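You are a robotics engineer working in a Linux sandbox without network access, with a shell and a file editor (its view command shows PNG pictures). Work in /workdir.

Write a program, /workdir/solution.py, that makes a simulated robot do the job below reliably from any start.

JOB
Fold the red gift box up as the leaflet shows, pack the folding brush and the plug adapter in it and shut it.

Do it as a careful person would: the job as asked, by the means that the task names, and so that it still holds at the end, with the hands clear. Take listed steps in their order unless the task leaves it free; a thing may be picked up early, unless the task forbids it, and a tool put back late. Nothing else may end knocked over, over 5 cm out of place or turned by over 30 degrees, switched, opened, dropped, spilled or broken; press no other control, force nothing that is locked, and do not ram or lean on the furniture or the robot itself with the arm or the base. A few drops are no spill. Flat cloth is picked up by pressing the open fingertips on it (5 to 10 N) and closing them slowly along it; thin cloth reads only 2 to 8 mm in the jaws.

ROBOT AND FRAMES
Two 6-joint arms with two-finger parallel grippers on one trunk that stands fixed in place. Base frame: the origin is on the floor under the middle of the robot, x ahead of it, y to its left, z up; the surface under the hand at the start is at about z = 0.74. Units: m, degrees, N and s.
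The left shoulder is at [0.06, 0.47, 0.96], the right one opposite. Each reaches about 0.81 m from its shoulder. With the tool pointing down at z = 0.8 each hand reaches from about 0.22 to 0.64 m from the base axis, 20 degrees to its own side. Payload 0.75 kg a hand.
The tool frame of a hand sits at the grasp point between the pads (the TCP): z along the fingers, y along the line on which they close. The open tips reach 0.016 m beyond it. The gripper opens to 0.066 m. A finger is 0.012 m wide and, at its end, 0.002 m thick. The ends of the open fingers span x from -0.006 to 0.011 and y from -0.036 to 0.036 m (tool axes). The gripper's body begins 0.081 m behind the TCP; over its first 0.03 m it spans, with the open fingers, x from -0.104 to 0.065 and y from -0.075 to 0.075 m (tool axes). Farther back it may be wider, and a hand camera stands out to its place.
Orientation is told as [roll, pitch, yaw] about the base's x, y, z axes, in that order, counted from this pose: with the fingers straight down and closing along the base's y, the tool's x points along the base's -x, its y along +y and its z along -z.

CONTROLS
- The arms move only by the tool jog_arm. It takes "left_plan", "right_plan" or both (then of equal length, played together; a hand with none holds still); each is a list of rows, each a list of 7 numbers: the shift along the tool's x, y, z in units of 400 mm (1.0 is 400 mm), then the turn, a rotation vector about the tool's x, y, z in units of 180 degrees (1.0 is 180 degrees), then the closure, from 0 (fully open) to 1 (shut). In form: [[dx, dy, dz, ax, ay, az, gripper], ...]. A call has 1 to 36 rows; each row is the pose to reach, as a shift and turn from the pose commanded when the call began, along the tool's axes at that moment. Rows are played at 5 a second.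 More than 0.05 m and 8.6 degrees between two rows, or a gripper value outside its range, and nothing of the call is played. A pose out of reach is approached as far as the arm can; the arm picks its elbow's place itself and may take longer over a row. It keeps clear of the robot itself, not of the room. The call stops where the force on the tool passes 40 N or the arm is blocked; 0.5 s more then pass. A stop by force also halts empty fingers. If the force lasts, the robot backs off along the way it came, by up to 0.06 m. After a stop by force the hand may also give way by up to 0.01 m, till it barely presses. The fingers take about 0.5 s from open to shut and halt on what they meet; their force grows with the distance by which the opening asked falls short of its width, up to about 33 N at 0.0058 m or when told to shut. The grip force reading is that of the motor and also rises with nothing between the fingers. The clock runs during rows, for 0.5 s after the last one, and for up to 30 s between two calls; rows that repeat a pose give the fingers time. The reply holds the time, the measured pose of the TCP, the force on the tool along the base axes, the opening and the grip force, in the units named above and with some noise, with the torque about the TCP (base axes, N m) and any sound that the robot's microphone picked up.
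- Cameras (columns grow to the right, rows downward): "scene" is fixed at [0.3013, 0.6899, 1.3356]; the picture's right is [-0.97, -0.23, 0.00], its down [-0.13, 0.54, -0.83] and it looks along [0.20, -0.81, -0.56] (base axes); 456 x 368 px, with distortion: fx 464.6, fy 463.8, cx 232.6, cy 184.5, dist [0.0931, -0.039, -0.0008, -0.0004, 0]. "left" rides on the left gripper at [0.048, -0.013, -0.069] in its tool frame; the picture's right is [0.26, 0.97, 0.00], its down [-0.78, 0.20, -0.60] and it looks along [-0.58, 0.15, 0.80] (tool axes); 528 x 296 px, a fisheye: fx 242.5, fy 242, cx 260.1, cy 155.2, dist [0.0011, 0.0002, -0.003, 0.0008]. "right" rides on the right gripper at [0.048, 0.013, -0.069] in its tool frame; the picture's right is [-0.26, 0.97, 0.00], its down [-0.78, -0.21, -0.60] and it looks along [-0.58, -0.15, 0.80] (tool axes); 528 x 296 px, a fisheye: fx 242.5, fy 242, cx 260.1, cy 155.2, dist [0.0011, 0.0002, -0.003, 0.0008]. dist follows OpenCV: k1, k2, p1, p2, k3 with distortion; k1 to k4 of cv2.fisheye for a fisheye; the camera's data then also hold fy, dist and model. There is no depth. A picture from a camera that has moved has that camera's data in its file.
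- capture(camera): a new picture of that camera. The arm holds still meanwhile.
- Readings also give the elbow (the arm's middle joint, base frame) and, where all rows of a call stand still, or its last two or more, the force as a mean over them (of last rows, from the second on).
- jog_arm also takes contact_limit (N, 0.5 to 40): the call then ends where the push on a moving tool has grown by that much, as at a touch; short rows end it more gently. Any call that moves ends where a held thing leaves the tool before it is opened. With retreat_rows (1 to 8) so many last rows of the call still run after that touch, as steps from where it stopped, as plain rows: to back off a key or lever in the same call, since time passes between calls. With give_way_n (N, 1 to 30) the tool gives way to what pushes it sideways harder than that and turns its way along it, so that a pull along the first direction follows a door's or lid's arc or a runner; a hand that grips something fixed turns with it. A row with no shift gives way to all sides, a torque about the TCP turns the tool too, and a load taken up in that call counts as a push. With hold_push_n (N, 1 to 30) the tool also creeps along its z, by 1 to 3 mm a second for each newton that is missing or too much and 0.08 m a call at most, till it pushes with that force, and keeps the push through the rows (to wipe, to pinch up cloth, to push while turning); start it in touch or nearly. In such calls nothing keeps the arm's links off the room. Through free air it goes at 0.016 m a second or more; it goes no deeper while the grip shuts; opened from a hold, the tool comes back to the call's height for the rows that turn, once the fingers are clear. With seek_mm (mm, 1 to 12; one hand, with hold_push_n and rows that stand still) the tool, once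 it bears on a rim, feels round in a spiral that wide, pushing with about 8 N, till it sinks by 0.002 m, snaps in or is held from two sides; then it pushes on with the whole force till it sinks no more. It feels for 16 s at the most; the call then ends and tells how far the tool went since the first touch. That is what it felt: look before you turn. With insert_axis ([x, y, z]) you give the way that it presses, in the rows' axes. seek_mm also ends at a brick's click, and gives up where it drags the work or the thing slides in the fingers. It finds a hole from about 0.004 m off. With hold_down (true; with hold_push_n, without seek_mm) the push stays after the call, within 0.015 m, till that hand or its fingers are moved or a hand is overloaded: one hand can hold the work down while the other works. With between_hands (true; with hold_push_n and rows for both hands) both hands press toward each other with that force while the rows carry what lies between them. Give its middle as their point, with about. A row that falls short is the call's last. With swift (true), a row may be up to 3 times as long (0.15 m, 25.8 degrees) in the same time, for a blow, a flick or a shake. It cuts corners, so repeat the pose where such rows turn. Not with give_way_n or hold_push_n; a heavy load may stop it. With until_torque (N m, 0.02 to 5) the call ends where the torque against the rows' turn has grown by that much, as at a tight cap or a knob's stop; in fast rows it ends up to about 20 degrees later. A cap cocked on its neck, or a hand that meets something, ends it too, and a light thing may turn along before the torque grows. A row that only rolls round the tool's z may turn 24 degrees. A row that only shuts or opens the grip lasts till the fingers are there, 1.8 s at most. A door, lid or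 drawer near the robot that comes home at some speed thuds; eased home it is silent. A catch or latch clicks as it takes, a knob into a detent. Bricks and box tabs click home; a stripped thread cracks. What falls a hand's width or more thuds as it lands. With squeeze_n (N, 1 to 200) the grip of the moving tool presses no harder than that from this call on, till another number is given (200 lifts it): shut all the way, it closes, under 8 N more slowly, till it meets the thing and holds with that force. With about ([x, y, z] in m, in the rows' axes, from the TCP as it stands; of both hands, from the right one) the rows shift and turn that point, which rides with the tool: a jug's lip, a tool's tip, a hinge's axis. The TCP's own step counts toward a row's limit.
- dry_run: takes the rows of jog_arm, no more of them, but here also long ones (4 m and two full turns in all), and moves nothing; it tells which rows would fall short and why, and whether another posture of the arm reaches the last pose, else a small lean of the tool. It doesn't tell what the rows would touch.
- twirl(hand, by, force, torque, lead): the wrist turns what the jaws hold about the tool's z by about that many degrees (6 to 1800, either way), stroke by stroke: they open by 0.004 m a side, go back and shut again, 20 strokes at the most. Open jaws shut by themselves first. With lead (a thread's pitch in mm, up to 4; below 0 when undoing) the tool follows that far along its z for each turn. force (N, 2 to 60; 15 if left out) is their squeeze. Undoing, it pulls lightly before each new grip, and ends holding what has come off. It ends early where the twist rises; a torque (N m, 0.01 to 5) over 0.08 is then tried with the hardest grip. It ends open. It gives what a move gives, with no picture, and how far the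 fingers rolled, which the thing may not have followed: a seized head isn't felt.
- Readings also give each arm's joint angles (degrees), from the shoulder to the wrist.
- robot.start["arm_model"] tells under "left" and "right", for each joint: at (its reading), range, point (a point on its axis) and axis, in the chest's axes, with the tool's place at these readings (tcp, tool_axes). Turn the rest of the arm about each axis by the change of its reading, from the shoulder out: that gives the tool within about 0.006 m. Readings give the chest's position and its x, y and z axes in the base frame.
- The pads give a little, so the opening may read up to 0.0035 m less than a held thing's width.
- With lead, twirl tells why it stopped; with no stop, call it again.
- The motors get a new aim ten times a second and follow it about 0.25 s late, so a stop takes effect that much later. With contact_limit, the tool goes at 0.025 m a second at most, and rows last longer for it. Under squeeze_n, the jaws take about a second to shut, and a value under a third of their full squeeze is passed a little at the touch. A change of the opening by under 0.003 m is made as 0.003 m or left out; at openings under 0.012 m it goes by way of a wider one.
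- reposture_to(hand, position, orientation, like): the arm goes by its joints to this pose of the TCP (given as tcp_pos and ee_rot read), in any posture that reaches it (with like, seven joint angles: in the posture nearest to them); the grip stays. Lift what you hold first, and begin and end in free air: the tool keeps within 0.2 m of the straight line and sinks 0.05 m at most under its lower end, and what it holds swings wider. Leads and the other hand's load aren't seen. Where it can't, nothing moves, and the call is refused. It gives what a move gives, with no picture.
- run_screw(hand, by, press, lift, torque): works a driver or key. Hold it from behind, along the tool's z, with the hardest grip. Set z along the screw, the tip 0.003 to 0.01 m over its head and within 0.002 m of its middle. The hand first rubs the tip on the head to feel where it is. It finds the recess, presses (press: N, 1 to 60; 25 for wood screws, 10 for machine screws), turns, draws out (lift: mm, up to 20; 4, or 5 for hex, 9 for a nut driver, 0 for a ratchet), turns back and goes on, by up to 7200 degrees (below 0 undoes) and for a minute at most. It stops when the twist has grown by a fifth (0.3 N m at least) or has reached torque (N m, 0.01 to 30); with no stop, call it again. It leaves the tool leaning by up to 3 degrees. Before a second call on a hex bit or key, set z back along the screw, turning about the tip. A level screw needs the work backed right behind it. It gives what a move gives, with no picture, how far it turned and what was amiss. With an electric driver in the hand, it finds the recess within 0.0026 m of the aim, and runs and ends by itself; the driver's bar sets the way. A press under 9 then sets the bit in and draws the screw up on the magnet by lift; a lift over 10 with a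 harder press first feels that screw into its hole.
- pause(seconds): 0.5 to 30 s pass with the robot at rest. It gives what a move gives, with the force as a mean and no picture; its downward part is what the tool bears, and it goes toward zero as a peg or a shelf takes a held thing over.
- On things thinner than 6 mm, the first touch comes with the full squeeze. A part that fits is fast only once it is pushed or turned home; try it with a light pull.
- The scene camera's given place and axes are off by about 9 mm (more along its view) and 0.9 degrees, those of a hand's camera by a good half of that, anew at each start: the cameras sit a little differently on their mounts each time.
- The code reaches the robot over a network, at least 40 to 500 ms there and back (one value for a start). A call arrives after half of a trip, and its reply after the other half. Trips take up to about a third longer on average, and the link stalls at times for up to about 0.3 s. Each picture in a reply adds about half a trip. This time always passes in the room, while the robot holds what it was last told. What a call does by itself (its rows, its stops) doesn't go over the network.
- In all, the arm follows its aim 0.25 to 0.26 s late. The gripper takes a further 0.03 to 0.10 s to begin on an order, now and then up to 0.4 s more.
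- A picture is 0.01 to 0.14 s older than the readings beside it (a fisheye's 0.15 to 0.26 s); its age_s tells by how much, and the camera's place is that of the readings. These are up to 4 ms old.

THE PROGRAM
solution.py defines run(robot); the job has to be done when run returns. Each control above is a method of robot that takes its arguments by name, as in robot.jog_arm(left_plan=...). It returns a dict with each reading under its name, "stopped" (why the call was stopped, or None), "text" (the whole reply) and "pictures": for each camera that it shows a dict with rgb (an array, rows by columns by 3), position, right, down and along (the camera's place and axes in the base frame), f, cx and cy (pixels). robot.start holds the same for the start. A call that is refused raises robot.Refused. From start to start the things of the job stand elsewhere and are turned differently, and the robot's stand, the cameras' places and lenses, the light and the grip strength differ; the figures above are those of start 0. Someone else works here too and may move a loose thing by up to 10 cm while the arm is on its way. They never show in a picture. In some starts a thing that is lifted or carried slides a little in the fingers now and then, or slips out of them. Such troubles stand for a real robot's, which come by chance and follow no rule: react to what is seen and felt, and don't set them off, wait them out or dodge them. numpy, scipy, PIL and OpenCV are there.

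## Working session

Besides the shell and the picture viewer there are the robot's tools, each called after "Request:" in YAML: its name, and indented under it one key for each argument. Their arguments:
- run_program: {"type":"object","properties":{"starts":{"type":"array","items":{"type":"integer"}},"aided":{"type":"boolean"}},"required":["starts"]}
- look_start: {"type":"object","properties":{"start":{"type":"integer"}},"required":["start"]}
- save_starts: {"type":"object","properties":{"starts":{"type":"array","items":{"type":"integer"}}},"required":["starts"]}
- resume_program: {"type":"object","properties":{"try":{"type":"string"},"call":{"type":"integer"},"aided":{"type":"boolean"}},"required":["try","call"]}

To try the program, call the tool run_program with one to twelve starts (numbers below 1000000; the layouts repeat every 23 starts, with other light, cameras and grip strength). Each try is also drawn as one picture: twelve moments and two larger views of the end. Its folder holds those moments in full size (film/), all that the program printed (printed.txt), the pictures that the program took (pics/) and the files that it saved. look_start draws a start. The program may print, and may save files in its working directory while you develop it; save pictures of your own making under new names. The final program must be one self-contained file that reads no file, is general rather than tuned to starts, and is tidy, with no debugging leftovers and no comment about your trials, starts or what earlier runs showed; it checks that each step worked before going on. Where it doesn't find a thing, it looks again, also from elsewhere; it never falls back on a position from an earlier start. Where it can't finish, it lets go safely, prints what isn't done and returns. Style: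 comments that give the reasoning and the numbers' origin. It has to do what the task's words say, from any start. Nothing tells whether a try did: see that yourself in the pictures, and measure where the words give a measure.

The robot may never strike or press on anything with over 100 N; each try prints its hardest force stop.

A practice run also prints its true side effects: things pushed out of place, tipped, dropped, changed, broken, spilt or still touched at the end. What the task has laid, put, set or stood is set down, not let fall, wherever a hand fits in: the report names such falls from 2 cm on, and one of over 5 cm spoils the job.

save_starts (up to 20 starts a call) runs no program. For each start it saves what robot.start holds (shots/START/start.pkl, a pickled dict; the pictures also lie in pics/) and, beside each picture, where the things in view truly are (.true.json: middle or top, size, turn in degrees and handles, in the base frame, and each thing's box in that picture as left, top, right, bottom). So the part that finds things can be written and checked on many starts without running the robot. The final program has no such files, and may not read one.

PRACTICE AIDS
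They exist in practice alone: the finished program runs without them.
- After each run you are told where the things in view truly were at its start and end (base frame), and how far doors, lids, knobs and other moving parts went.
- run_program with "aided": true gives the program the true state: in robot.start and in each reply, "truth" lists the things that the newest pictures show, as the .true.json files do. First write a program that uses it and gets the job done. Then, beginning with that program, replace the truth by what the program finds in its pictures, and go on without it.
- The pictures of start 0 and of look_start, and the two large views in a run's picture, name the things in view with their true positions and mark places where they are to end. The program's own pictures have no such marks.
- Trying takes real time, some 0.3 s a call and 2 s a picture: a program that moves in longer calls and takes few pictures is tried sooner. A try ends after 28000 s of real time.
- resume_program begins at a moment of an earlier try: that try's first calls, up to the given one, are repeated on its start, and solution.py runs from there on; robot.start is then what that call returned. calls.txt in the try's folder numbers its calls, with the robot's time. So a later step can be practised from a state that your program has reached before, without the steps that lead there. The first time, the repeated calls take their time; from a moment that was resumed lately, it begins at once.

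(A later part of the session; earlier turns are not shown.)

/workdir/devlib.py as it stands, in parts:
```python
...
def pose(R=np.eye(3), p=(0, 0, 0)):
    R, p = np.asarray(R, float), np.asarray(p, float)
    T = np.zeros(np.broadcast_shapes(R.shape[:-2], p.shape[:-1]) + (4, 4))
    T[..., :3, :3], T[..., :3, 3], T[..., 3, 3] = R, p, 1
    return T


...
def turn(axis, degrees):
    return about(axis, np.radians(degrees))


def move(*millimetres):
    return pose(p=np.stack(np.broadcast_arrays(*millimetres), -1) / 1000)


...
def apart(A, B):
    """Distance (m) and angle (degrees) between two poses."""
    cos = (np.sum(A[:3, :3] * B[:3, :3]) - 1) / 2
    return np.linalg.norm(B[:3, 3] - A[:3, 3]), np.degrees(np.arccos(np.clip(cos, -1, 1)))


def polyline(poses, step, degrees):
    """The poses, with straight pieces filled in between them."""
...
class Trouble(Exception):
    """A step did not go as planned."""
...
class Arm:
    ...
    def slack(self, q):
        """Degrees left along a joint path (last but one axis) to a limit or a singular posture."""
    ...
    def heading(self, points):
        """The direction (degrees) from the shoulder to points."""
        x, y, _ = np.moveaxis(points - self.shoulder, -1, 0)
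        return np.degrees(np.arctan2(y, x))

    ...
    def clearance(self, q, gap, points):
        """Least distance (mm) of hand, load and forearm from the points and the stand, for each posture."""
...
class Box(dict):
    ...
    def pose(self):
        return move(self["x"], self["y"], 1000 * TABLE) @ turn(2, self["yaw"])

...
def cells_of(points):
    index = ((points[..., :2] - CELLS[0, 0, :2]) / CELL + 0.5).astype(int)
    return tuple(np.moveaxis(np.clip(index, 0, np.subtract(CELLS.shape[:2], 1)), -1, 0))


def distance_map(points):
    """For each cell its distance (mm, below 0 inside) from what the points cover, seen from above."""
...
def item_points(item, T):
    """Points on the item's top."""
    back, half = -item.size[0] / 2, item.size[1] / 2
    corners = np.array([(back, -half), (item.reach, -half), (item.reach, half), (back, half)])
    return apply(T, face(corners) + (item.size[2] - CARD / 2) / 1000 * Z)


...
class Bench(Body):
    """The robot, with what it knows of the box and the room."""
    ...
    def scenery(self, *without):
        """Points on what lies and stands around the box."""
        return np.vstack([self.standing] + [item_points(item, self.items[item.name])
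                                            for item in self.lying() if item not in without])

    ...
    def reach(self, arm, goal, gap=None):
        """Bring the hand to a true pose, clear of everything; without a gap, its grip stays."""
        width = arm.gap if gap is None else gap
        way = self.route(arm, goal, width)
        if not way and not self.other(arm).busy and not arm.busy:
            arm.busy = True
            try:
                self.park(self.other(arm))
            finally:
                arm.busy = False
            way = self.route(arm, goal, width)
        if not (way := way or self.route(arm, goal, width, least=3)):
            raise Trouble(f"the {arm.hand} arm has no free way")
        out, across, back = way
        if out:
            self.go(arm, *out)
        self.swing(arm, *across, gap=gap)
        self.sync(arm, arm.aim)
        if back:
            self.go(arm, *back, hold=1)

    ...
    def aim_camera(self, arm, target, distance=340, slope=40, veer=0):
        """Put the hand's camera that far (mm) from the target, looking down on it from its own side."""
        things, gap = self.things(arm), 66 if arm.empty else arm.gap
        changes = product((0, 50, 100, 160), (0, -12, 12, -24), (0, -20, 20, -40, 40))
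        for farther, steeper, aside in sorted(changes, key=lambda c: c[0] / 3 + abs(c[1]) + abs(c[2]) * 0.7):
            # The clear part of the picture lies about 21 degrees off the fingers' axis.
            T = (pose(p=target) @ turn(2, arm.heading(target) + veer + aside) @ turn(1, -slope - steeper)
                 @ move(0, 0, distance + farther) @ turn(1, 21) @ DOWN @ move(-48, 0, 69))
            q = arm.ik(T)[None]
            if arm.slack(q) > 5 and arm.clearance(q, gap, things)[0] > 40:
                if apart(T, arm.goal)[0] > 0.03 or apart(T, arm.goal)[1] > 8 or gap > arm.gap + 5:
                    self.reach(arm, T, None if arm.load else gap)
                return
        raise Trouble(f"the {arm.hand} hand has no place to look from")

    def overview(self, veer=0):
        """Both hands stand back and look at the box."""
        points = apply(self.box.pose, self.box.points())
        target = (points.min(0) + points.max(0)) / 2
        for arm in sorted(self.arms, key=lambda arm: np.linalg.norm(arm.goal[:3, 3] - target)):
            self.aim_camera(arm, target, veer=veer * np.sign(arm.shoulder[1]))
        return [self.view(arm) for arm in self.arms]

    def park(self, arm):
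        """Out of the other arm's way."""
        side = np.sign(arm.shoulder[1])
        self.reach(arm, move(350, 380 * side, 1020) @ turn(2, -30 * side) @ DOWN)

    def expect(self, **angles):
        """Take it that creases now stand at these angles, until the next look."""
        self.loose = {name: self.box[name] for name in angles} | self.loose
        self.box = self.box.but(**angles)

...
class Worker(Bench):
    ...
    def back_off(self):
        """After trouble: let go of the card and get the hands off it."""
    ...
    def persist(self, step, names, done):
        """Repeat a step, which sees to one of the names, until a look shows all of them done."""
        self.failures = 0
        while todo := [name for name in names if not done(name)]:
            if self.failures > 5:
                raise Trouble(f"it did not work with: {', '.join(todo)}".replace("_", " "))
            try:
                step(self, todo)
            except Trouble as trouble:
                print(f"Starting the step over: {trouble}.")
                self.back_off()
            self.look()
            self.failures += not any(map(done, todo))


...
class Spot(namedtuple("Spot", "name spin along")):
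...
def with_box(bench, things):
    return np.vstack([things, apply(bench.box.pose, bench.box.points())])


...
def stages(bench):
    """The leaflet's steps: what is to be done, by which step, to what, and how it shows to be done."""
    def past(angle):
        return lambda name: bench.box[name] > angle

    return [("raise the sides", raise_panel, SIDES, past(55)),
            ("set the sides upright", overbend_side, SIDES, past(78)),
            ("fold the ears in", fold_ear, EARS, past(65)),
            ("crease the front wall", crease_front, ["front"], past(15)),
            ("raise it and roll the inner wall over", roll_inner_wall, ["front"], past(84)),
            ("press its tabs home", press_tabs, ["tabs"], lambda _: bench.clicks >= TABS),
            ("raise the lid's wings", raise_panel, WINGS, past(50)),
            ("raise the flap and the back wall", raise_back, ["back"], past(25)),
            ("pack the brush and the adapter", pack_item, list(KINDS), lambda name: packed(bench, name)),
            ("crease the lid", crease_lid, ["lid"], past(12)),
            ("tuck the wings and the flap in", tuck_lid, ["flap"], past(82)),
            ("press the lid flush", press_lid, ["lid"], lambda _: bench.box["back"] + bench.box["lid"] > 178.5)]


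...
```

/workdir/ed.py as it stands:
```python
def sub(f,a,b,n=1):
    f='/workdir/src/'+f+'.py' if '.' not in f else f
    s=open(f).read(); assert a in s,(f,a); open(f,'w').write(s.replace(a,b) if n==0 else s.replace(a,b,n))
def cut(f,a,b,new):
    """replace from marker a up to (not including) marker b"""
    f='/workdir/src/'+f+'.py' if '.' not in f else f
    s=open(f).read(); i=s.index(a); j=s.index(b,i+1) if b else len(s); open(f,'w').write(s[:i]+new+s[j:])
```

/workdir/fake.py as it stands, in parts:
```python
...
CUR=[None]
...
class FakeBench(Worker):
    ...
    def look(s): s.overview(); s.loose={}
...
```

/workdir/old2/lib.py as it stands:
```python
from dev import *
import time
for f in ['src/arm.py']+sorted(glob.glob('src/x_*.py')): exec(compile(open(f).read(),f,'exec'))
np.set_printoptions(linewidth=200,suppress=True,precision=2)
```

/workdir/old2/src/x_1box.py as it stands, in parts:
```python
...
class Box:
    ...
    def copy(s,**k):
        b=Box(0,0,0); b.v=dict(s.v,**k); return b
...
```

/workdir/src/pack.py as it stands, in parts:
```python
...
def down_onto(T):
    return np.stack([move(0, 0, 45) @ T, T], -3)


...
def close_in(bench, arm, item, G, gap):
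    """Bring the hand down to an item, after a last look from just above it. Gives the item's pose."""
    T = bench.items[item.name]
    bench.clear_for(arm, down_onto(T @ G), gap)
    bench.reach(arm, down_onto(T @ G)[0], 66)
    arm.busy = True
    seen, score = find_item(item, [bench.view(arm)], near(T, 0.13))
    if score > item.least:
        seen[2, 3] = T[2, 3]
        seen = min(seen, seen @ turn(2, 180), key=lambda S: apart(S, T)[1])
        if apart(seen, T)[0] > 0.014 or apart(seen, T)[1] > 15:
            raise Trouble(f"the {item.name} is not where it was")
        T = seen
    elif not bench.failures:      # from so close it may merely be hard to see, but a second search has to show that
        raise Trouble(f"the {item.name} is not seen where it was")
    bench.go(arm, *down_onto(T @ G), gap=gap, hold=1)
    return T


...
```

```bash
cd /workdir; python3 - <<'E'
from ed import *
cut('pack','''    if score > item.least:
        seen[2, 3]''','''    bench.go(arm, *down_onto(T @ G), gap=gap, hold=1)''','''    seen = min(seen, seen @ turn(2, 180), key=lambda S: apart(S, T)[1])
    seen[2, 3] = T[2, 3]
    # From so close an item may be hard to make out; if search after search finds it there, that counts for more.
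    if apart(seen, T)[0] < 0.014 and apart(seen, T)[1] < 15:
        T = seen if score > item.least else T
    elif score > item.least or bench.failures < 3:
        raise Trouble(f"the {item.name} is not where it was")
''')
E
sed -n '/^def close_in/,/^def take/p' src/pack.py; cat src/fold.py
```

```text
def close_in(bench, arm, item, G, gap):
    """Bring the hand down to an item, after a last look from just above it. Gives the item's pose."""
    T = bench.items[item.name]
    bench.clear_for(arm, down_onto(T @ G), gap)
    bench.reach(arm, down_onto(T @ G)[0], 66)
    arm.busy = True
    seen, score = find_item(item, [bench.view(arm)], near(T, 0.13))
    seen = min(seen, seen @ turn(2, 180), key=lambda S: apart(S, T)[1])
    seen[2, 3] = T[2, 3]
    # From so close an item may be hard to make out; if search after search finds it there, that counts for more.
    if apart(seen, T)[0] < 0.014 and apart(seen, T)[1] < 15:
        T = seen if score > item.least else T
    elif score > item.least or bench.failures < 3:
        raise Trouble(f"the {item.name} is not where it was")
    bench.go(arm, *down_onto(T @ G), gap=gap, hold=1)
    return T


def take(bench, arm, item, G, gap, askew):


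# ----------------------------------------------------------------- folding
# A crease that is held for 5 s keeps about 0.63 of its bend beyond 8 degrees, so all
# that has to stay up by itself is bent well past its place.

SET = 25                          # rows that make those 5 s
LOW = -1.4                        # the roll at which, as the wrist gives, both fingertips bear: on card and on the table
SPINS = 1, -1                     # which finger is the inner one
# A panel's length out from its crease, and the places along the crease where it can be taken (mm).
SPANS = {"right_side": (57, (0, -40, 40)), "left_side": (57, (0, -40, 40)), "right_wing": (50, (202,)),
         "left_wing": (50, (-202,)), "flap": (48.4, (0, -15, 15))}
BASE_PLACES = list(product((-25, 0, 25), (0, 15, 30, 45)))
TABS = 2
END_PLACES = [(0, 165), (0, 210), (0, -155)]


class Spot(namedtuple("Spot", "name spin along")):
    """A place and way round to take a panel that lies on the table."""

    def at(self, roll, gap, out=-3, up=0):
        return straddle(FLAT.hinge(self.name), roll, gap, self.spin, out, self.along, up)

    @property
    def pinch(self):
        return self.at(0, CARD, -CARD / 2)

    @property
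    def poses(self):
        """The extremes of levering it up."""
        return self.at(*np.transpose([(0, 66, -3, 65), (-4, 66, -3, 0), (25, 60, -3, 0), (48, 66, -3, 0),
                                      (48, 45, -3, 0), (0, 4, -3, 0)]))


def spots(*names):
    return [Spot(name, spin, along) for name in names for along in SPANS[name][1] for spin in SPINS]


def rest_angle(bend):
    return 0.63 * (bend - 8)


def span_of(box, name):
    """How far a panel reaches out from its crease, and how high (mm)."""
    angle = np.radians(box[name])
    return SPANS[name][0] * np.cos(angle) + CARD * np.sin(angle), SPANS[name][0] * np.sin(angle)


def stroke(bench, arm, spot, gap, inset, pull):
    """Bend a panel up that lies too low for a finger to get under it.

    One fingertip presses inside the crease while the other clamps the far edge, and the hand
    rolls up about the first. Both hold by friction alone, of about half their force. So the
    hand presses hard, squeezes little, and pulls inward, which loads the edge but not the tip.
    """
    name, at = spot.name, spot.at
    bench.anchor(arm, at(LOW, gap, -inset))
    bench.work(arm, *at(np.linspace(LOW, 20, 9), gap, -inset), push=pull - 21 * Z)
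    # If the fingers have closed in, the edge has slipped off or the panel stands up already.
    top = 48 if arm.gap > gap - 12 else 20
    # By now the crease has broken, and takes less force.
    bench.work(arm, *at(np.linspace(20, top, 10), gap, -inset), push=pull - 16 * Z, hold=SET - 5)
    if arm.gap > 1:
        beyond = np.degrees(np.arccos(np.clip((arm.gap - 0.6 * inset + 1) / SPANS[name][0], 0, 1)))
        bench.expect(**{name: max(rest_angle(top + beyond - 4), bench.box[name])})
    # The fingers open faster than the arm rises, so it stops pressing first.
    bench.work(arm, at(top, gap, -inset, 2), gap=min(arm.gap + 3, 66), hold=2)
    bench.work(arm, at(top, 66, -inset, 3), gap=66, hold=3)
    # The fingertip may have dug into the card and would lift it; rolling back on the table levers it out.
    bench.work(arm, *at(np.linspace(top, 2, 8), 66, -inset), push=8)
    bench.leave(arm, bench.box.pose @ at(0, 66, -inset, 65))
    bench.look()


def stand_up(bench, arm, spot):
    """Get a panel upright and pinched at its root.

    From about 30 degrees on, its edge slides up the pad, and shutting the fingers is enough.
    """
    name, at = spot.name, spot.at
    for _ in range(6):
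        pull = -3.5 * (bench.box.pose @ FLAT.hinge(name))[:3, 0]
        span, height = span_of(bench.box, name)
        steep = bench.box[name] > 38
        inset = 5 if steep else min((66 - span) / 2, 8)
        wide = min(span + 16, 66)
        bench.approach(arm, at(LOW, wide, -inset, 25 + height), wide)
        bench.work(arm, at(LOW, wide, -inset), step=0.008)
        bench.go(arm, arm.goal, push=16 if steep else 21, hold=1)
        bench.expect(**{name: bench.box[name]})
        if steep:
            break
        gap = bench.grip(arm, bench.box.pose @ at(LOW, span + inset - 0.5, -inset), 6, push=pull - 21 * Z, least=span - 6)
        if gap < 1.2:
            raise Trouble("the edge was missed")
        if gap < span - 1 - height / 6:
            break
        stroke(bench, arm, spot, gap, inset, pull)
    else:
        raise Trouble("the panel did not come up")
    for gap in np.linspace(min(span, arm.gap - 6), 8, 4)[:4 * (arm.gap > 14)]:
        bench.work(arm, at(0, gap, -4), gap=gap, push=16, hold=1, squeeze_n=12)
    if not 1.2 < bench.grip(arm, bench.box.pose @ spot.pinch, 12, push=3) < 8:
        raise Trouble("the panel did not stand up between the fingers")
    bench.anchor(arm, spot.pinch)


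def raise_panel(bench, names):
    """Stand a side or a wing up and lean it in by 45 degrees."""
    arm, spot, _ = bench.station([Way(spot, spot.poses, 66, rising=family(spot.name)) for spot in spots(*names)])
    stand_up(bench, arm, spot)
    bench.expect(**{spot.name: 72})
    bench.work(arm, *spot.at(np.linspace(0, 45, 10), CARD, -CARD / 2, 4), push=2, hold=SET)
    bench.work(arm, spot.at(0, CARD, -3, 2))
    bench.release(arm, 50, bench.box.pose @ spot.at(0, 50, -8, 2))
    bench.leave(arm, bench.box.pose @ spot.at(0, 50, -8, 65))


def overbend_side(bench, names):
    """Push a side over to 152 degrees with one pad, 47 mm from the crease: then it stays upright."""
    def at(name, spin, angle):
        x, _, z = np.moveaxis(1000 * apply(turn(1, -np.asarray(angle)), mm(47, 0, -CARD / 2)), -1, 0)
        return straddle(bench.box.hinge(name), 0, 40, spin, x - 40, 0, z - CARD / 2)

    ways = [Way((name, spin), np.array([move(0, 0, 35) @ at(name, spin, 45), *at(name, spin, (45, 90, 152))]), 40)
            for name, spin in product(names, SPINS)]
    arm, (name, spin), hold = bench.station(ways, holds([bench.box], END_PLACES, 40))
    bench.hold(bench.other(arm), hold, 6)
    start = bench.box[name] - 14
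    bench.approach(arm, move(0, 0, 35) @ at(name, spin, start), 40)
    bench.expect(**{name: 89}, **{ear: -14 for ear in EARS if PANELS[ear].parent == name})
    bench.work(arm, *at(name, spin, np.linspace(start, 135, 11)))
    down = (bench.box.pose @ bench.box.hinge(name) @ turn(1, -152))[:3, 2]
    bench.work(arm, at(name, spin, 152), push=12 * down, step=0.003, hold=SET + 5)
    bench.work(arm, *at(name, spin, np.linspace(135, 75, 8)))
    bench.leave(arm)
    bench.leave(bench.other(arm))


def on_ear(box, name, spin, depth):
    """A pinch on an ear from above, 38 mm from its crease and `depth` below its top."""
    x, y = np.sign(PANELS[name].corners[0])
    axes = np.transpose([-x * spin * Y, spin * Z, -x * X])
    return box.frames()[name] @ move(x * (146.5 - depth), y * (63.2 + 38), CARD / 2) @ pose(axes) @ FINGERTIP


def fold_ear(bench, names):
    """Swing an ear in to 150 degrees."""
    def at(name, spin, angle, side=88):
        return on_ear(bench.box.but(**{PANELS[name].parent: side, name: angle}), name, spin, 13)

    ways = [Way((name, spin), np.array([move(0, 0, 30) @ at(name, spin, -14), *at(name, spin, np.linspace(-14, 150, 8)),
                                        move(0, 0, 35) @ at(name, spin, 90)]), 26)
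            for name, spin in product(names, SPINS)]
    arm, (name, spin), hold = bench.station(ways, holds([bench.box], END_PLACES, 40))
    bench.hold(bench.other(arm), hold, 6)
    start = bench.box[name]
    first = at(name, spin, start, bench.box[PANELS[name].parent])
    bench.approach(arm, move(0, 0, 30) @ first, 30)
    bench.work(arm, first, step=0.008)
    if not 1.2 < bench.grip(arm, arm.goal, 8) < 6:
        raise Trouble("the ear was missed")
    bench.expect(**{name: 89})
    bench.work(arm, *at(name, spin, np.linspace(start, 150, 22)), push=1, hold=SET)
    bench.work(arm, *at(name, spin, np.linspace(150, 90, 8)), push=1)
    bench.release(arm, 20)
    bench.leave(arm)
    bench.leave(bench.other(arm))


def crease_front(bench, _):
    """Tip the box forward by a front ear, so that the table bends the front wall.

    Levering it up like the sides would break the inner wall's crease first; a broken crease
    takes all further bend, and the wall would then jam on the floor instead of rolling over.
    """
    def tipped(angle):
        return CREASES["front"] @ turn(1, angle) @ inv(CREASES["front"])

    def at(name, spin):
        return on_ear(bench.box, name, spin, 30)

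    top = 45
    swept = apply(tipped(np.linspace(10, top, 6)), bench.box.points(family("back"))).reshape(-1, 3)

    def clear(name, spin):
        return lambda arm, frame: arm.clearance(arm.ik(frame @ tipped(top) @ at(name, spin)), CARD, apply(frame, swept)) > 15

    ways = [Way((name, spin), np.array([move(0, 0, 45) @ at(name, spin), *tipped(np.linspace(0, top, 4)) @ at(name, spin)]),
                20, rising=PANELS, suits=clear(name, spin))
            for name, spin in product(("right_front_ear", "left_front_ear"), SPINS)]
    arm, choice, _ = bench.station(ways)
    bench.park(bench.other(arm))
    bench.approach(arm, move(0, 0, 45) @ at(*choice), 24)
    bench.work(arm, at(*choice), step=0.008)
    if not 1.2 < bench.grip(arm, arm.goal, 25) < 6:
        raise Trouble("the ear was missed")
    bench.expect(front=rest_angle(top))
    bench.work(arm, *tipped(np.linspace(0, top, 16)) @ at(*choice), push=4, hold=SET)
    bench.work(arm, *tipped(np.linspace(top, 0, 16)) @ at(*choice), push=2)
    bench.release(arm, 24)
    bench.leave(arm, move(0, 0, 45) @ arm.goal)


# Rolling the inner wall over: angles of front, rim and inner wall; the hand's roll; the outer
# finger's distance from the front wall; the inner finger's place on the inner wall.
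ROLL_OVER = np.array([(62, 0, 0, 28, 50, 36), (88, 20, 8, 28, 35, 36), (84, 66, 10, 28, 10, 42),
                      (84, 83, 15, 25, 4, 44), (86, 90, 25, 14, 3, 45), (88, 95, 35, 0, 3, 47),
                      (88, 95, 50, 0, 4, 49), (88, 95, 64, 0, 4, 50)], float)
# The same after a try in vain, from when the front wall has been pushed upright.
ROLL_AGAIN = np.array([(90, 50, 42, 32, 0, 44), (90, 62, 50, 18, 0, 45), (90, 78, 58, 4, 0, 47),
                       (89, 90, 68, 0, 1, 50)], float)


def cupping(box, spin, keys):
    """One finger behind the front wall and the other on the inner wall's back. Gives poses and gaps."""
    front, rim, inner, roll, free, reach = keys.T
    frames = box.but(front=front, rim=rim, inner=inner).frames()
    tip = frames["inner"] @ move(0, -PANELS["inner"].distance - reach, 0)
    height = 1000 * (inv(frames["front"]) @ tip)[:, 2, 3]
    gaps = np.minimum(64, (height + free) / np.cos(np.radians(roll - 90 + front)))
    return straddle(pose(p=tip[:, :3, 3]) @ turn(2, -90), -roll, gaps, spin), gaps


def across_front(spin, gap, along=0, up=9):
    """The outer fingertip at the foot of the front wall, the other `gap` farther in."""
    return straddle(move(along, gap - 70, up) @ turn(2, -90), 0, gap, spin)


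def scooping(spin, front, gap):
    """The flat front wall's far edge on a pad, 20 mm from the fingertip, with the hand leaning out."""
    edge = Box(front=front).frames()["inner"] @ move(0, -187, 0)
    return straddle(pose(p=edge[..., :3, 3]) @ turn(2, -90), -28, gap, spin) @ move(0, 0, 20)


def hooking(spin, front):
    """The outer fingertip low behind a leaning front wall, the other high over the inner wall."""
    roll, y = 45 - max(front - 45, 0) / 4, -68 - 72 * np.cos(np.radians(front))
    return straddle(move(0, y, 30) @ turn(0, roll) @ move(0, 64, 0) @ turn(0, -roll) @ turn(2, -90), -roll, 64, spin)


def roll_inner_wall(bench, _):
    """Raise the front wall and roll the inner wall over the ears.

    A try in vain leaves the inner wall hooked over and its creases too soft to draw the front
    wall up; then the outer finger has to push that wall up, and the holder has to stay longer.
    """
    def entry(spin):
        if hooked:
            return [hooking(spin, box["front"]) @ move(0, 0, -60), hooking(spin, box["front"])]
        return move(0, -10, [30, 0]) @ scooping(spin, start, 4)

    box = bench.box
    start, hooked = np.clip(box["front"] - 5, 14, 50), box["rim"] + box["inner"] > 60
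    keys = ROLL_AGAIN if hooked else ROLL_OVER
    ways = [Way(spin, np.array([*entry(spin), *cupping(box, spin, keys)[0], across_front(spin, 9),
                                across_front(spin, 30, up=80)]), 64, slice(6), family("front")) for spin in SPINS]
    states = [box.but(front=front, rim=rim, inner=inner + 5) for front, rim, inner, *_ in steps(keys[1:4], 2)]
    arm, spin, hold = bench.station(ways, holds(states, BASE_PLACES, 10))
    bench.hold(bench.other(arm), hold, 18 if hooked else 12)
    bench.approach(arm, entry(spin)[0], 64 if hooked else 4)
    bench.work(arm, entry(spin)[1])
    inward = 7 * hooked * bench.box.pose[:3, 1]
    if hooked:
        bench.work(arm, hooking(spin, 90), step=0.005, push=inward)
    else:
        bench.expect(front=rest_angle(58))
        bench.work(arm, *scooping(spin, np.linspace(start, 50, 8), 4))
        bench.work(arm, scooping(spin, 58, 50), gap=50, hold=2)
    for k in range(len(keys) - 1):
        bench.expect(**{name: max(box[name], rest_angle(bend)) for name, bend in zip(family("front"), keys[k + 1])})
        poses, gaps = cupping(box, spin, np.linspace(keys[k], keys[k + 1], 7)[1:])
        bench.play(arm, arm.ik(bench.box.pose @ poses), gap=gaps, hold=2, push=inward - 3 * (k > 1) * Z)
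        if k == 2:                # the wall is now between the fingers, and needs the holder's room
            bench.leave(bench.other(arm))
            bench.park(bench.other(arm))
    press_home(bench, arm, spin)


def press_home(bench, arm, spin, along=0):
    """Shut the fingers on the double wall, which slides the tabs over their slots, and press them in."""
    for gap in (30, 25, 20, 16, 12.5):
        bench.work(arm, across_front(spin, gap, along), gap=gap, step=0.004, hold=2)
    # The tabs scrape over the floor, which takes the whole squeeze; easing it lets the wall slip up the pad.
    for _ in range(4):
        if bench.grip(arm, bench.box.pose @ across_front(spin, 9, along), 40, least=10) < 11:
            break
        bench.go(arm, arm.goal, gap=arm.gap + 4, hold=2)
    if not 6 < arm.gap < 11:
        raise Trouble("the inner wall did not come to the front wall")
    bench.expect(inner=rest_angle(108))
    for up, force in ((8, 8), (7, 14), (6, 19), (5, 23), (4, 27)):
        if bench.clicks < TABS:
            bench.work(arm, across_front(spin, 9, along, up), push=force, step=0.002, hold=3)
    if bench.clicks:
        bench.expect(front=90, rim=82, inner=98)
    bench.work(arm, across_front(spin, 9, along), hold=2)
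    bench.release(arm, 26)
    bench.leave(arm, move(0, 0, 75) @ arm.goal)


def press_tabs(bench, _):
    """Take the double wall anew, if possible at another place, when a tab has not clicked."""
    places = np.random.default_rng(round(bench.reply["time_s"])).permutation([-45, 0, 45])[:2]
    ways = [Way((spin, along), np.array([across_front(spin, 44, along, up) for up in (80, 9)]), 44)
            for spin, along in product(SPINS, places)]
    arm, (spin, along), _ = bench.station(ways)
    bench.approach(arm, move(0, -5, 0) @ across_front(spin, 44, along, 80), 44)
    bench.work(arm, move(0, -5, 0) @ across_front(spin, 44, along))
    press_home(bench, arm, spin, along)


def swung(crease, grip, angle, roll, outward=0.0):
    """A pinch with its fingertips carried round a crease by `angle`, but the hand rolled by only `roll`."""
    axis = FLAT.hinge(crease) @ move(0, 0, -CARD / 2)
    tips = inv(axis) @ grip @ inv(FINGERTIP)
    place = apply(turn(1, -angle) @ move(outward, 0, 0), tips[:3, 3])
    return axis @ pose(p=place) @ turn(1, -roll) @ pose(tips[:3, :3]) @ FINGERTIP


def raise_back(bench, _):
    """Stand the flap up and lift lid and back wall by it; the lid's own crease stays flat."""
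    def at(spot, angle, roll=0.0):
        return swung("back", spot.pinch, angle, roll, np.minimum(angle / 3, 3))

    ways = [Way(spot, np.array([*spot.poses, *at(spot, np.linspace(0, 95, 6)),
                                at(spot, 42, 52), at(spot, 44, 15) @ move(0, 0, -60)]), CARD, slice(6, None),
                family("back")) for spot in spots("flap")]
    states = [bench.box.but(back=back, lid=8, flap=0) for back in (0, 70, 82, 94)]
    arm, spot, hold = bench.station(ways, holds(states, BASE_PLACES, 10))
    stand_up(bench, arm, spot)
    bench.hold(bench.other(arm), hold, 8)
    bench.expect(flap=52, back=40, lid=2)
    bench.work(arm, *at(spot, np.linspace(0, 94, 30)), hold=SET)
    # On the way up the flap was bent back, so it is set again on the way down.
    bench.work(arm, *at(spot, np.linspace(94, 55, 10)), *at(spot, *np.linspace((55, 0), (42, 52), 12).T), hold=SET)
    bench.work(arm, *at(spot, 44, np.linspace(48, 15, 6)))
    bench.release(arm, 40)
    bench.leave(arm, arm.goal @ move(0, 0, -60))
    bench.leave(bench.other(arm))
```

```bash
cd /workdir; for d in runs/089_* runs/094_* runs/099_* runs/106_*; do echo -n "$d "; sed -n '/^== 10/,/^== 11/p' $d/dev.txt | grep " look " | tail -1 | cut -c1-140; done; for d in runs/089_* runs/094_* runs/099_* runs/106_*; do sed -n '/^== 7/,/^== 8/p' $d/dev.txt | grep " look " | tail -1 | sed 's/.*) //' | cut -c1-140; done
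```

```text
runs/089_start11 820 look 0.002 0.002 (388 51 80.5) back=88 lid=86 flap=92 RW=90 LW=90 | err 2 -1 -0.1 
runs/089_start4 851 look 0.001 0.001 (394 33 81.2) back=88 lid=88 flap=92 RW=90 LW=90 | err -5 -0 0.2 
runs/089_start5 820 look 0.000 0.000 (390 52 80.5) back=89 lid=88 flap=92 RW=90 LW=90 | err 2 0 -0.2 
runs/089_start6 787 look 0.001 0.001 (385 52 80.9) back=91 lid=85 flap=92 RW=90 LW=90 | err 4 0 -0.0 RFE-6
runs/089_start7 805 look 0.003 0.003 (384 49 80.6) back=90 lid=85 flap=94 RW=90 LW=90 | err -0 -6 -0.6 RFE-4
runs/089_start9 888 look 0.005 0.005 (406 49 79.9) back=87 lid=87 flap=92 RW=90 LW=90 | err -1 -1 -0.3 RBE-4
runs/094_start13 837 look 0.001 0.001 0.001 (401 49 81.8) back=90 lid=86 flap=92 RW=90 LW=90 | err -1 -4 -0.6 
runs/094_start14 801 look 0.001 0.001 0.001 (386 34 82.0) back=87 lid=86 flap=95 RW=90 LW=90 | err 5 4 0.0 
runs/094_start15 824 look 0.000 0.000 0.000 (392 29 82.6) back=88 lid=85 flap=96 RW=90 LW=90 | err 7 1 0.5 RFE-4
runs/094_start16 runs/094_start17 766 look 0.001 0.001 0.001 (408 70 81.9) back=87 lid=87 flap=95 RW=90 LW=90 | err 5 -0 -0.2 RFE-4
runs/094_start18 825 look 0.007 0.007 0.007 (383 12 81.0) back=88 lid=87 flap=92 RW=90 LW=90 | err -1 -1 -0.1 RFE-4
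runs/099_start0 873 look 0.004 0.004 0.004 (384 24 81.9) back=88 lid=87 flap=92 RW=90 LW=90 | err 2 1 0.0 
runs/099_start16 runs/099_start19 841 look 0.003 0.003 0.003 (386 30 79.9) back=88 lid=87 flap=92 RW=90 LW=90 | err -1 -1 -0.1 RBE-4
runs/099_start20 858 look 0.001 0.001 0.001 (386 27 80.2) back=90 lid=85 flap=94 RW=90 LW=90 | err -2 -3 -0.1 
runs/099_start21 805 look 0.002 0.002 0.002 (385 29 81.2) back=89 lid=86 flap=93 RW=90 LW=90 | err 2 -4 -0.4 RFE-6
runs/099_start22 847 look 0.001 0.001 0.001 (387 27 82.2) back=88 lid=85 flap=95 RW=90 LW=90 | err 3 7 1.2 LFE-4
runs/106_start1 798 look 0.002 0.002 0.002 (380 69 80.6) back=89 lid=86 flap=93 RW=90 LW=90 | err 1 -1 -0.2 
runs/106_start2 739 look 0.006 0.006 0.006 (387 49 85.5) back=89 lid=85 flap=96 RW=90 LW=90 | err -4 -2 -0.4 RFE-4 flap+4
runs/106_start26 826 look 0.002 0.002 0.002 (394 53 79.7) back=88 lid=87 flap=94 RW=90 LW=90 | err -2 3 0.6 RFE-4
runs/106_start33 813 look 0.007 0.007 0.007 (385 14 82.8) back=89 lid=87 flap=92 RW=90 LW=90 | err 5 0 -0.2 RFE-5
runs/106_start39 782 look 0.006 0.006 0.006 (382 49 81.1) back=89 lid=86 flap=94 RW=90 LW=90 | err -3 -1 -0.2 
runs/106_start8 867 look 0.005 0.005 0.005 (401 49 80.6) back=88 lid=87 flap=92 RW=90 LW=90 | err 2 -2 -0.3 RBE-4
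back=41 lid=3 flap=54 RW=73 LW=70 | err 2 -1 0.2 
back=39 lid=5 flap=40 RW=75 LW=72 | err -6 0 0.2 lid+4
back=40 lid=5 flap=42 RW=75 LW=72 | err 2 1 0.1 lid+4
back=39 lid=6 flap=54 RFE=83 RW=73 LW=72 | err 4 -0 0.2 lid+5 RFE-6
back=40 lid=3 flap=55 RW=74 LW=70 | err -1 -5 -0.6 
back=41 lid=2 flap=43 RW=72 LW=73 | err -2 0 -0.1 
back=41 lid=4 flap=40 RW=72 LW=72 | err -1 -2 -0.6 RFE-4
back=40 lid=3 flap=42 RW=71 LW=73 | err 5 5 0.2 
back=39 lid=4 flap=40 RW=71 LW=76 | err 7 1 0.4 RFE-5 lid+4
back=39 lid=6 flap=53 RW=72 LW=70 | err 4 0 -0.3 lid+5 back-4
back=40 lid=4 flap=41 RW=77 LW=74 | err -1 -0 -0.1 lid+4 RFE-4
back=40 lid=5 flap=40 RW=72 LW=76 | err 1 1 0.3 lid+4
back=40 lid=3 flap=40 RW=73 LW=71 | err -4 -0 0.0 
back=40 lid=6 flap=42 RW=73 LW=72 | err -1 -1 0.0 RFE-4 lid+6
back=40 lid=2 flap=45 RW=75 LW=71 | err -2 -3 -0.1 flap+5
back=41 lid=2 flap=42 RFE=83 RW=74 LW=75 | err 2 -3 -0.2 RFE-6
back=39 lid=4 flap=42 RW=71 LW=73 | err 4 6 1.3 LFE-4 lid+4
back=40 lid=3 flap=55 RW=74 LW=71 | err 0 -1 -0.2 
back=41 lid=3 flap=55 RW=73 LW=70 | err -5 -1 -0.1 RFE-4
back=40 lid=4 flap=54 RW=73 LW=71 | err -1 3 0.6 
back=40 lid=4 flap=39 RW=76 LW=72 | err 6 1 -0.2 lid+4 RFE-5
back=40 lid=5 flap=52 RW=73 LW=73 | err -4 -1 -0.1 lid+4
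back=39 lid=5 flap=37 RW=72 LW=73 | err 2 -1 -0.0 lid+5 flap-6
```

```bash
cd /workdir; grep -h "Starting" runs/0[789]*_start*/dev.txt runs/106*/dev.txt | cut -c1-110 | sed 's/row [0-9]*//' | sort | uniq -c | sort -rn | head -30; grep -l "box is not where" runs/*/dev.txt | tail
```

```text
     18 Starting the step over: the inner wall did not come to the front wall.
     15 Starting the step over: the edge was missed.
     11 Starting the step over: the arm was stopped: stopped in  (right hand): the force on the tool passed its l
     10 Starting the step over: the folding brush lies where no hand can move it.
      9 Starting the step over: the box is not where it was.
      7 Starting the step over: the plug adapter is not where it was.
      6 Starting the step over: the box cannot be got to where the next step is within reach.
      5 Starting the step over: the left arm has no free way.
      5 Starting the step over: the folding brush is not where it was.
      3 Starting the step over: the plug adapter was missed.
      3 Starting the step over: the plug adapter could not be brought within reach.
      3 Starting the step over: the panel did not stand up between the fingers.
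      3 Starting the step over: the arm was stopped: stopped in  (left hand): the force on the tool passed its li
      1 Starting the step over: the right arm cannot follow its path.
      1 Starting the step over: the plug adapter is not seen where it was.
      1 Starting the step over: the folding brush was not gripped by its sides.
      1 Starting the step over: the folding brush was missed.
      1 Starting the step over: the folding brush is not seen where it was.
      1 Starting the step over: the box does not look as it should.
      1 Starting the step over: the arm was stopped: stopped in  (right hand): the held thing left the tool; the 
      1 Starting the step over: the arm was stopped: stopped in  (right hand): the force on the tool passed its 
runs/066_start1/dev.txt
runs/066_start8/dev.txt
runs/069_start5/dev.txt
runs/073_start8/dev.txt
runs/079_start8/dev.txt
runs/081_start8/dev.txt
runs/086_start0/dev.txt
runs/086_start2/dev.txt
```

```bash
cd /workdir; for r in 086_start0 086_start2 081_start8 069_start5; do echo "-- $r"; grep -B4 -A4 "box is not where" runs/$r/dev.txt | grep -v " off " | cut -c1-150 | head -9; done; for d in runs/089_* runs/094_* runs/099_* runs/106_*; do echo "$d: $(grep Starting $d/dev.txt | cut -c25-70 | tr '\n' '|')"; done
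```

```text
-- 086_start0
207  glance r 0.002 0.0 0.0 0.0  err 20 -8 1.4 
Starting the step over: the box is not where it was.
215 look 0.005 0.005 (274 -97 -17.7) RS=4 | err -0 2 0.2 
215 station R 
218  glance r 0.000 0.6 0.8 -0.0 
--
313  glance l 0.001 0.0 0.0 0.0  err -8 -8 -0.4 LS-4
Starting the step over: the box is not where it was.
321 look 0.003 0.003 (411 22 40.7) RS=72 LS=7 | err -1 3 0.2 
-- 086_start2
579  shifted (338 -64 -12.8) RW=75 LW=71 | err 6 39 -2.7 RBE+19
582 station L Spot(name='flap', spin=1, along=15)
585  glance l 0.000 0.0 0.0 0.0 
Starting the step over: the box is not where it was.
593 look 0.001 0.001 (327 -103 -10.5) RW=75 LW=71 | err -5 -1 -0.4 RBE+19
596  glance r 0.000 -0.1 0.1 -0.0 
--
601  shifted (318 -59 -13.0) RW=75 LW=71 | err 12 31 4.7 RBE+19
604 station L Spot(name='flap', spin=1, along=15)
-- 081_start8
593  glance l 0.154 0.0 0.0 0.0  err 0 2 -0.7 flap-27 LW+6
Starting the step over: the box is not where it was.
601 look 0.001 0.001 (308 -115 -19.3) flap=78 RW=72 LW=79 | err 0 -1 -0.1 LW+6
603 station L Spot(name='flap', spin=-1, along=45)
606  glance l 0.000 -0.5 -0.2 -1.1 
-- 069_start5
205  glance l 0.000 0.0 0.0 0.0
TROUBLE the box is not where it was
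214 look 0.002 0.002 (446 -6 21.8) RS=37 LW=30 | err 1 1 -0.2 
runs/089_start11: the folding brush is not where it was.|the folding brush is not where it was.|
runs/089_start4: 
runs/089_start5: 
runs/089_start6: 
runs/089_start7: the folding brush is not where it was.|
runs/089_start9: the left arm has no free way.|the left arm has no free way.|the left arm has no free way.|the left arm has no free way.|
runs/094_start13: 
runs/094_start14: 
runs/094_start15: the plug adapter was missed.|the plug adapter is not where it was.|
runs/094_start16: the box does not look as it should.|
runs/094_start17: the plug adapter is not where it was.|
runs/094_start18: 
runs/099_start0: the arm was stopped: stopped in row 9 (right h|
runs/099_start16: the plug adapter is not where it was.|the plug adapter is not where it was.|the plug adapter was missed.|the plug adapter was missed.|the plug adapter is not where it was.|
runs/099_start19: the right arm cannot follow its path.|
runs/099_start20: 
runs/099_start21: 
runs/099_start22: the folding brush was missed.|the left arm has no free way.|
runs/106_start1: the plug adapter is not seen where it was.|
runs/106_start2: 
runs/106_start26: the plug adapter is not where it was.|
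runs/106_start33: the folding brush is not where it was.|
runs/106_start39: 
runs/106_start8: the folding brush is not seen where it was.|the folding brush was not gripped by its sides|
```

```bash
cd /workdir; python3 - <<'E'
from ed import *
sub('station','''        self.failures = 0
        while todo := [name for name in names if not done(name)]:
            if self.failures > 5:
''','''        self.failures = tries = 0
        while todo := [name for name in names if not done(name)]:
            tries += 1
            if self.failures > 5 or tries > 12:
''')
sub('main','tuck_lid, ["flap"], past(82)','tuck_lid, ["flap", *WINGS], past(82)')
E
cat > mc.py <<'E'
from fake import *
import fake,copy
def upto(n,k):
    b=FakeBench(n); b.overview()
    for name,step,names,done in stages(b)[:k]:
        while todo:=[k for k in names if not done(k)]: step(b,todo); b.look()
    return b
def rest(b,k0,k1):
    CUR[0]=b; b.out=[]
    for name,step,names,done in stages(b)[k0:k1]:
        b.out.append('|'); b.failures=0
        while todo:=[k for k in names if not done(k)]:
            try: step(b,todo)
            except Trouble as e:
                b.out.append('{%s @%s}'%(e,'/'.join(f.name for f in traceback.extract_tb(e.__traceback__)[2:]))); b.back_off(); b.failures+=1
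                if b.failures>2: return False
            b.look()
    return True
def displace(b,rng):
    for it in ITEMS:
        D=distance_map(with_box(b,b.scenery(it)))
        for _ in range(200):
            a=rng.uniform(0,6.283); r=rng.uniform(40,100); T=move(r*np.cos(a),r*np.sin(a),0)@b.items[it.name]@turn(2,rng.uniform(-30,30))
            P=item_points(it,T)
            if D[cells_of(P)].min()>8 and P[:,1].min()>b.edge+.01 and P[:,0].max()<.73 and T[0,3]<.70: b.items[it.name]=T; break
if __name__=='__main__':
  for n in map(int,sys.argv[1:]):
    b0=upto(n,8)
    for s in range(5):
        b=copy.deepcopy(b0); displace(b,np.random.default_rng(100*n+s)); t=time.time()
        pos=' '.join('%.0f,%.0f,%.0f'%(*T[:2,3]*1000,np.degrees(np.arctan2(T[1,0],T[0,0]))) for T in b.items.values())
        ok=rest(b,8,9); print(n,s,'ok' if ok else 'FAIL','%ds'%(time.time()-t),pos,''.join(b.out),flush=True)
E
export OMP_NUM_THREADS=1 OPENBLAS_NUM_THREADS=1; seq 0 22 | timeout 560 xargs -P2 -n1 python3 mc.py 2>&1 | sort -n > m1.txt; grep -c ok m1.txt; grep -E "FAIL|\{|Error" m1.txt | cut -c1-260
```

```text
108
0 4 FAIL 0s 668,41,-173 566,-194,79 |{the folding brush lies where no hand can move it @fetch}{the folding brush lies where no hand can move it @fetch}{the folding brush lies where no hand can move it @fetch}
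4 3 FAIL 3s 562,149,-141 660,-95,83 |L~p575,-166~R{the right arm has no free way @carry/move_there/reach}R{the right arm has no free way @carry/move_there/reach}R{the right arm has no free way @carry/move_there/reach}
10 4 FAIL 0s 630,61,89 547,-173,-44 |{the folding brush lies where no hand can move it @fetch}{the folding brush lies where no hand can move it @fetch}{the folding brush lies where no hand can move it @fetch}
13 0 FAIL 2s 647,-198,-47 663,-38,174 |~f597,-198~R{the plug adapter lies where no hand can move it @fetch}{the plug adapter lies where no hand can move it @fetch}{the plug adapter lies where no hand can move it @fetch}
15 2 FAIL 3s 557,36,147 645,4,25 |(355,50,-0)L~fp542,62~L{the plug adapter lies where no hand can move it @fetch}{the plug adapter lies where no hand can move it @fetch}{the plug adapter lies where no hand can move it @fetch}
15 4 FAIL 1s 575,57,118 651,-8,-1 |(385,-30,10)R~f560,83~pL{the right hand has no place to look from @locate/aim_camera}{the right hand has no place to look from @locate/aim_camera}{the right hand has no place to look from @locate/aim_camera}
17 1 FAIL 3s 568,195,74 659,-72,-36 |L{the left arm has no free way @carry/move_there/reach}L{the left arm has no free way @carry/move_there/reach}L{the left arm has no free way @carry/move_there/reach}
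22 2 FAIL 3s 638,70,60 641,-96,-45 |DRAG615,90~~f580,150~L{the left arm has no free way @carry/move_there/reach}L{the left arm has no free way @carry/move_there/reach}L{the left arm has no free way @carry/move_there/reach}
```

```bash
cd /workdir; cat > t5.py <<'E'
from mc import *
def case(n,s):
    b=upto(n,8); displace(b,np.random.default_rng(100*n+s)); CUR[0]=b; return b
_r=Bench.route
def route(s,arm,goal,gap,least=8):
    w=_r(s,arm,goal,gap,least)
    if not w and least==3:
        things=s.things(arm)
        for nm,T,g in (('from',arm.goal,arm.gap),('to',goal,gap)):
            print(nm,T[:3,3]*1000,T[:3,2],np.degrees(arm.ik(T)))
            for back, up in ((0, 0), (0, 50), (50, 0), (50, 50), (0, 110), (90, 0), (60, 110), (0, 170)):
                end = move(0, 0, up) @ T @ move(0, 0, -back)
                q = arm.ik(polyline([T, end], 0.015, 5)); print('   ',back,up,'%.0f'%arm.slack(q[1:]),arm.clearance(q,g,things).round(0))
        raise SystemExit
    return w
if __name__=='__main__':
  Bench.route=route
  for n,s in((4,3),(17,1),(22,2)):
    b=case(n,s); print(n,s,b.box['x'],b.box['y'],b.box['yaw'])
    try: rest(b,8,9)
    except SystemExit: pass
E
python3 t5.py
```

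```text
4 3 347.7777777777778 48.518518518518526 -165.92592592592592
from [ 575.51 -163.6   780.72] [ 0.01  0.09 -1.  ] [ 29.38  74.85  26.69   4.18  75.56 -54.98]
    0 0 12 [21. 21.]
    0 50 8 [21. 22. 28. 33. 36.]
    50 0 11 [21. 22. 28. 34. 36.]
    50 50 3 [21. 23. 31. 35. 38. 42. 50. 60.]
    0 110 -5 [21. 22. 30. 34. 38. 41. 48. 57. 67.]
    90 0 7 [21. 22. 29. 34. 37. 40. 45. 53.]
    60 110 -99 [21. 23. 31. 35. 38. 42. 49. 59. 70. 81. nan nan nan]
    0 170 -99 [21. 23. 31. 35. 38. 42. 49. 59. 70. nan nan nan nan]
to [314.1   51.12 845.52] [-0.12  0.11 -0.99] [  60.88   64.02   35.81    9.32   77.93 -135.32]
    0 0 21 [32. 32.]
    0 50 15 [32. 42. 42. 30. 18.]
    50 0 16 [32. 43. 43. 32. 22.]
    50 50 5 [32. 44. 40. 26. 15. 11. -2. -9.]
    0 110 -2 [ 32.  43.  40.  27.  14.   7.  -2. -13. -21.]
    90 0 9 [32. 45. 39. 26. 17.  9.  2.]
    60 110 -99 [ 32.  44.  40.  26.  14.  10.  -1. -11. -16.  nan  nan  nan  nan]
    0 170 -99 [ 32.  44.  39.  26.  13.   6.  -4. -15. -22.  nan  nan  nan  nan]
17 1 400.0 -30.000000000000075 4.163904119470544e-15
from [568.94 196.62 780.72] [ 0.02  0.08 -1.  ] [ -29.93   71.96   32.43    4.99   76.83 -104.72]
    0 0 17 [10. 10.]
    0 50 15 [10. 11. 15. 17. 19.]
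    50 0 14 [10. 10. 12. 14. 15.]
    50 50 7 [10. 10. 14. 16. 18. 22. 32. 39.]
    0 110 6 [10. 11. 15. 17. 20. 23. 31. 42. 42.]
    90 0 8 [10. 10. 12. 14. 16. 17. 23. 33.]
    60 110 -99 [10. 11. 14. 16. 19. 22. 32. 40. 40. 42. 48. nan nan]
    0 170 -99 [10. 11. 15. 18. 20. 24. 33. 42. 42. 45. 51. nan nan]
to [402.03   0.4  843.72] [ 0.09  0.   -1.  ] [-55.35  64.07  35.64   4.21  77.48 -56.17]
    0 0 21 [29. 29.]
    0 50 14 [29. 41. 53. 44. 32.]
    50 0 16 [29. 40. 52. 43. 31.]
    50 50 5 [29. 42. 52. 38. 25. 13.  1. -8.]
    0 110 -3 [ 29.  42.  53.  40.  28.  16.   5.  -4. -10.]
    90 0 9 [29. 41. 53. 42. 30. 18.  7. -3.]
    60 110 -99 [ 29.  42.  52.  39.  26.  13.   2.  -7. -13.  nan  nan  nan  nan]
    0 170 -99 [ 29.  42.  52.  39.  26.  14.   3.  -6. -11.  nan  nan  nan  nan]
22 2 400.0 -30.000000000000025 -4.935948372995557e-15
from [580.7  150.73 781.32] [ 0.16  0.06 -0.98] [-34.13  75.09  26.56   8.44  72.59 -55.89]
    0 0 12 [8. 8.]
    0 50 8 [ 8.  7.  8. 10. 15.]
    50 0 12 [ 8.  4.  3.  3. 10.]
    50 50 6 [ 8.  5.  6.  7. 18. 32. 27. 26.]
    0 110 -4 [ 8.  7.  8. 11. 19. 31. 35. 34. 34.]
    90 0 11 [ 8.  4.  3.  5. 20. 24. 19.]
    60 110 -99 [ 8.  6.  7.  8. 18. 31. 29. 28. 27. 28. 34. nan nan]
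    0 170 -99 [ 8.  7.  8. 11. 20. 33. 35. 34. 34. nan nan nan nan]
to [401.06   0.4  844.32] [ 0.17 -0.   -0.98] [-56.88  61.14  41.66   8.8   71.9  -59.23]
    0 0 27 [29. 29.]
    0 50 21 [29. 41. 50. 42. 30.]
    50 0 24 [29. 40. 47. 41. 29.]
    50 50 16 [ 29.  42.  48.  36.  23.   9.  -4. -16.]
    0 110 9 [ 29.  42.  50.  38.  25.  12.   0. -11. -19.]
    90 0 20 [29. 43. 46. 34. 20.  5. -9.]
    60 110 -99 [ 29.  42.  49.  37.  23.  10.  -3. -15. -23. -24. -18. -15.  nan]
    0 170 -99 [ 29.  42.  50.  37.  24.  10.  -2. -13. -20. -21. -14.  nan  nan]
```

```bash
cd /workdir; python3 - <<'E'
from ed import *
cut('bench','''        way = self.route(arm, goal, width)
        if not way and not self.other(arm).busy''','''        if not (way := way or self.route(arm, goal, width, least=3))''','''        way = self.route(arm, goal, width)
        if not way and self.send_away(self.other(arm)):
            way = self.route(arm, goal, width)
''')
cut('bench','''        things, gap = self.things(arm), 66 if arm.empty else arm.gap
''','''    def overview(''','''        gap = 66 if arm.empty else arm.gap
        changes = sorted(product((0, 50, 100, 160), (0, -12, 12, -24), (0, -20, 20, -40, 40)),
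                         key=lambda c: c[0] / 3 + abs(c[1]) + abs(c[2]) * 0.7)
        for last_resort in (False, True):
            things = self.things(arm)
            for farther, steeper, aside in changes:
                # The clear part of the picture lies about 21 degrees off the fingers' axis.
                T = (pose(p=target) @ turn(2, arm.heading(target) + veer + aside) @ turn(1, -slope - steeper)
                     @ move(0, 0, distance + farther) @ turn(1, 21) @ DOWN @ move(-48, 0, 69))
                q = arm.ik(T)[None]
                if arm.slack(q) > 5 and arm.clearance(q, gap, things)[0] > 40:
                    if apart(T, arm.goal)[0] > 0.03 or apart(T, arm.goal)[1] > 8 or gap > arm.gap + 5:
                        self.reach(arm, T, None if arm.load else gap)
                    return
            if last_resort or not self.send_away(self.other(arm)):
                raise Trouble(f"the {arm.hand} hand has no place to look from")

''')
sub('bench','''    def expect(self''','''    def send_away(self, arm):
        """Park an arm unless it is at work, and tell whether it was. The other one stays put meanwhile."""
        other = self.other(arm)
        if arm.busy:
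            return False
        busy, other.busy = other.busy, True
        try:
            self.park(arm)
        finally:
            other.busy = busy
        return True

    def expect(self''')
E
cat > t6.py <<'E'
from t5 import *
for n,s in ((15,4),(4,3),(17,1),(22,2)):
    b=case(n,s); print(rest(b,8,9),''.join(b.out))
b=case(15,4)
_a=Bench.aim_camera
def aim(s,arm,t,**k):
    try: _a(s,arm,t,**k)
    except Trouble: print(arm.hand,t,k); raise
Bench.aim_camera=aim
rest(b,8,9)
E
python3 t6.py
```

```text
False |(385,-30,10)R~f560,83~pLp{the right hand has no place to look from @locate/aim_camera}p{the right hand has no place to look from @locate/aim_camera}p{the right hand has no place to look from @locate/aim_camera}
False |L~p575,-166~Rp{the right arm has no free way @carry/move_there/reach}Rp{the right arm has no free way @carry/move_there/reach}Rp{the right arm has no free way @carry/move_there/reach}
True |Lp{the left arm has no free way @carry/move_there/reach}Lp{the left arm has no free way @carry/move_there/reach}LpDRAG629,-72~~p575,-117~R
False |DRAG615,90~~f580,150~Lp{the left arm has no free way @carry/move_there/reach}Lp{the left arm has no free way @carry/move_there/reach}Lp{the left arm has no free way @carry/move_there/reach}
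right [ 0.65 -0.01  0.74] {'distance': 250, 'slope': 22}
right [ 0.65 -0.01  0.74] {'distance': 250, 'slope': 22}
right [ 0.65 -0.01  0.74] {'distance': 250, 'slope': 22}
```

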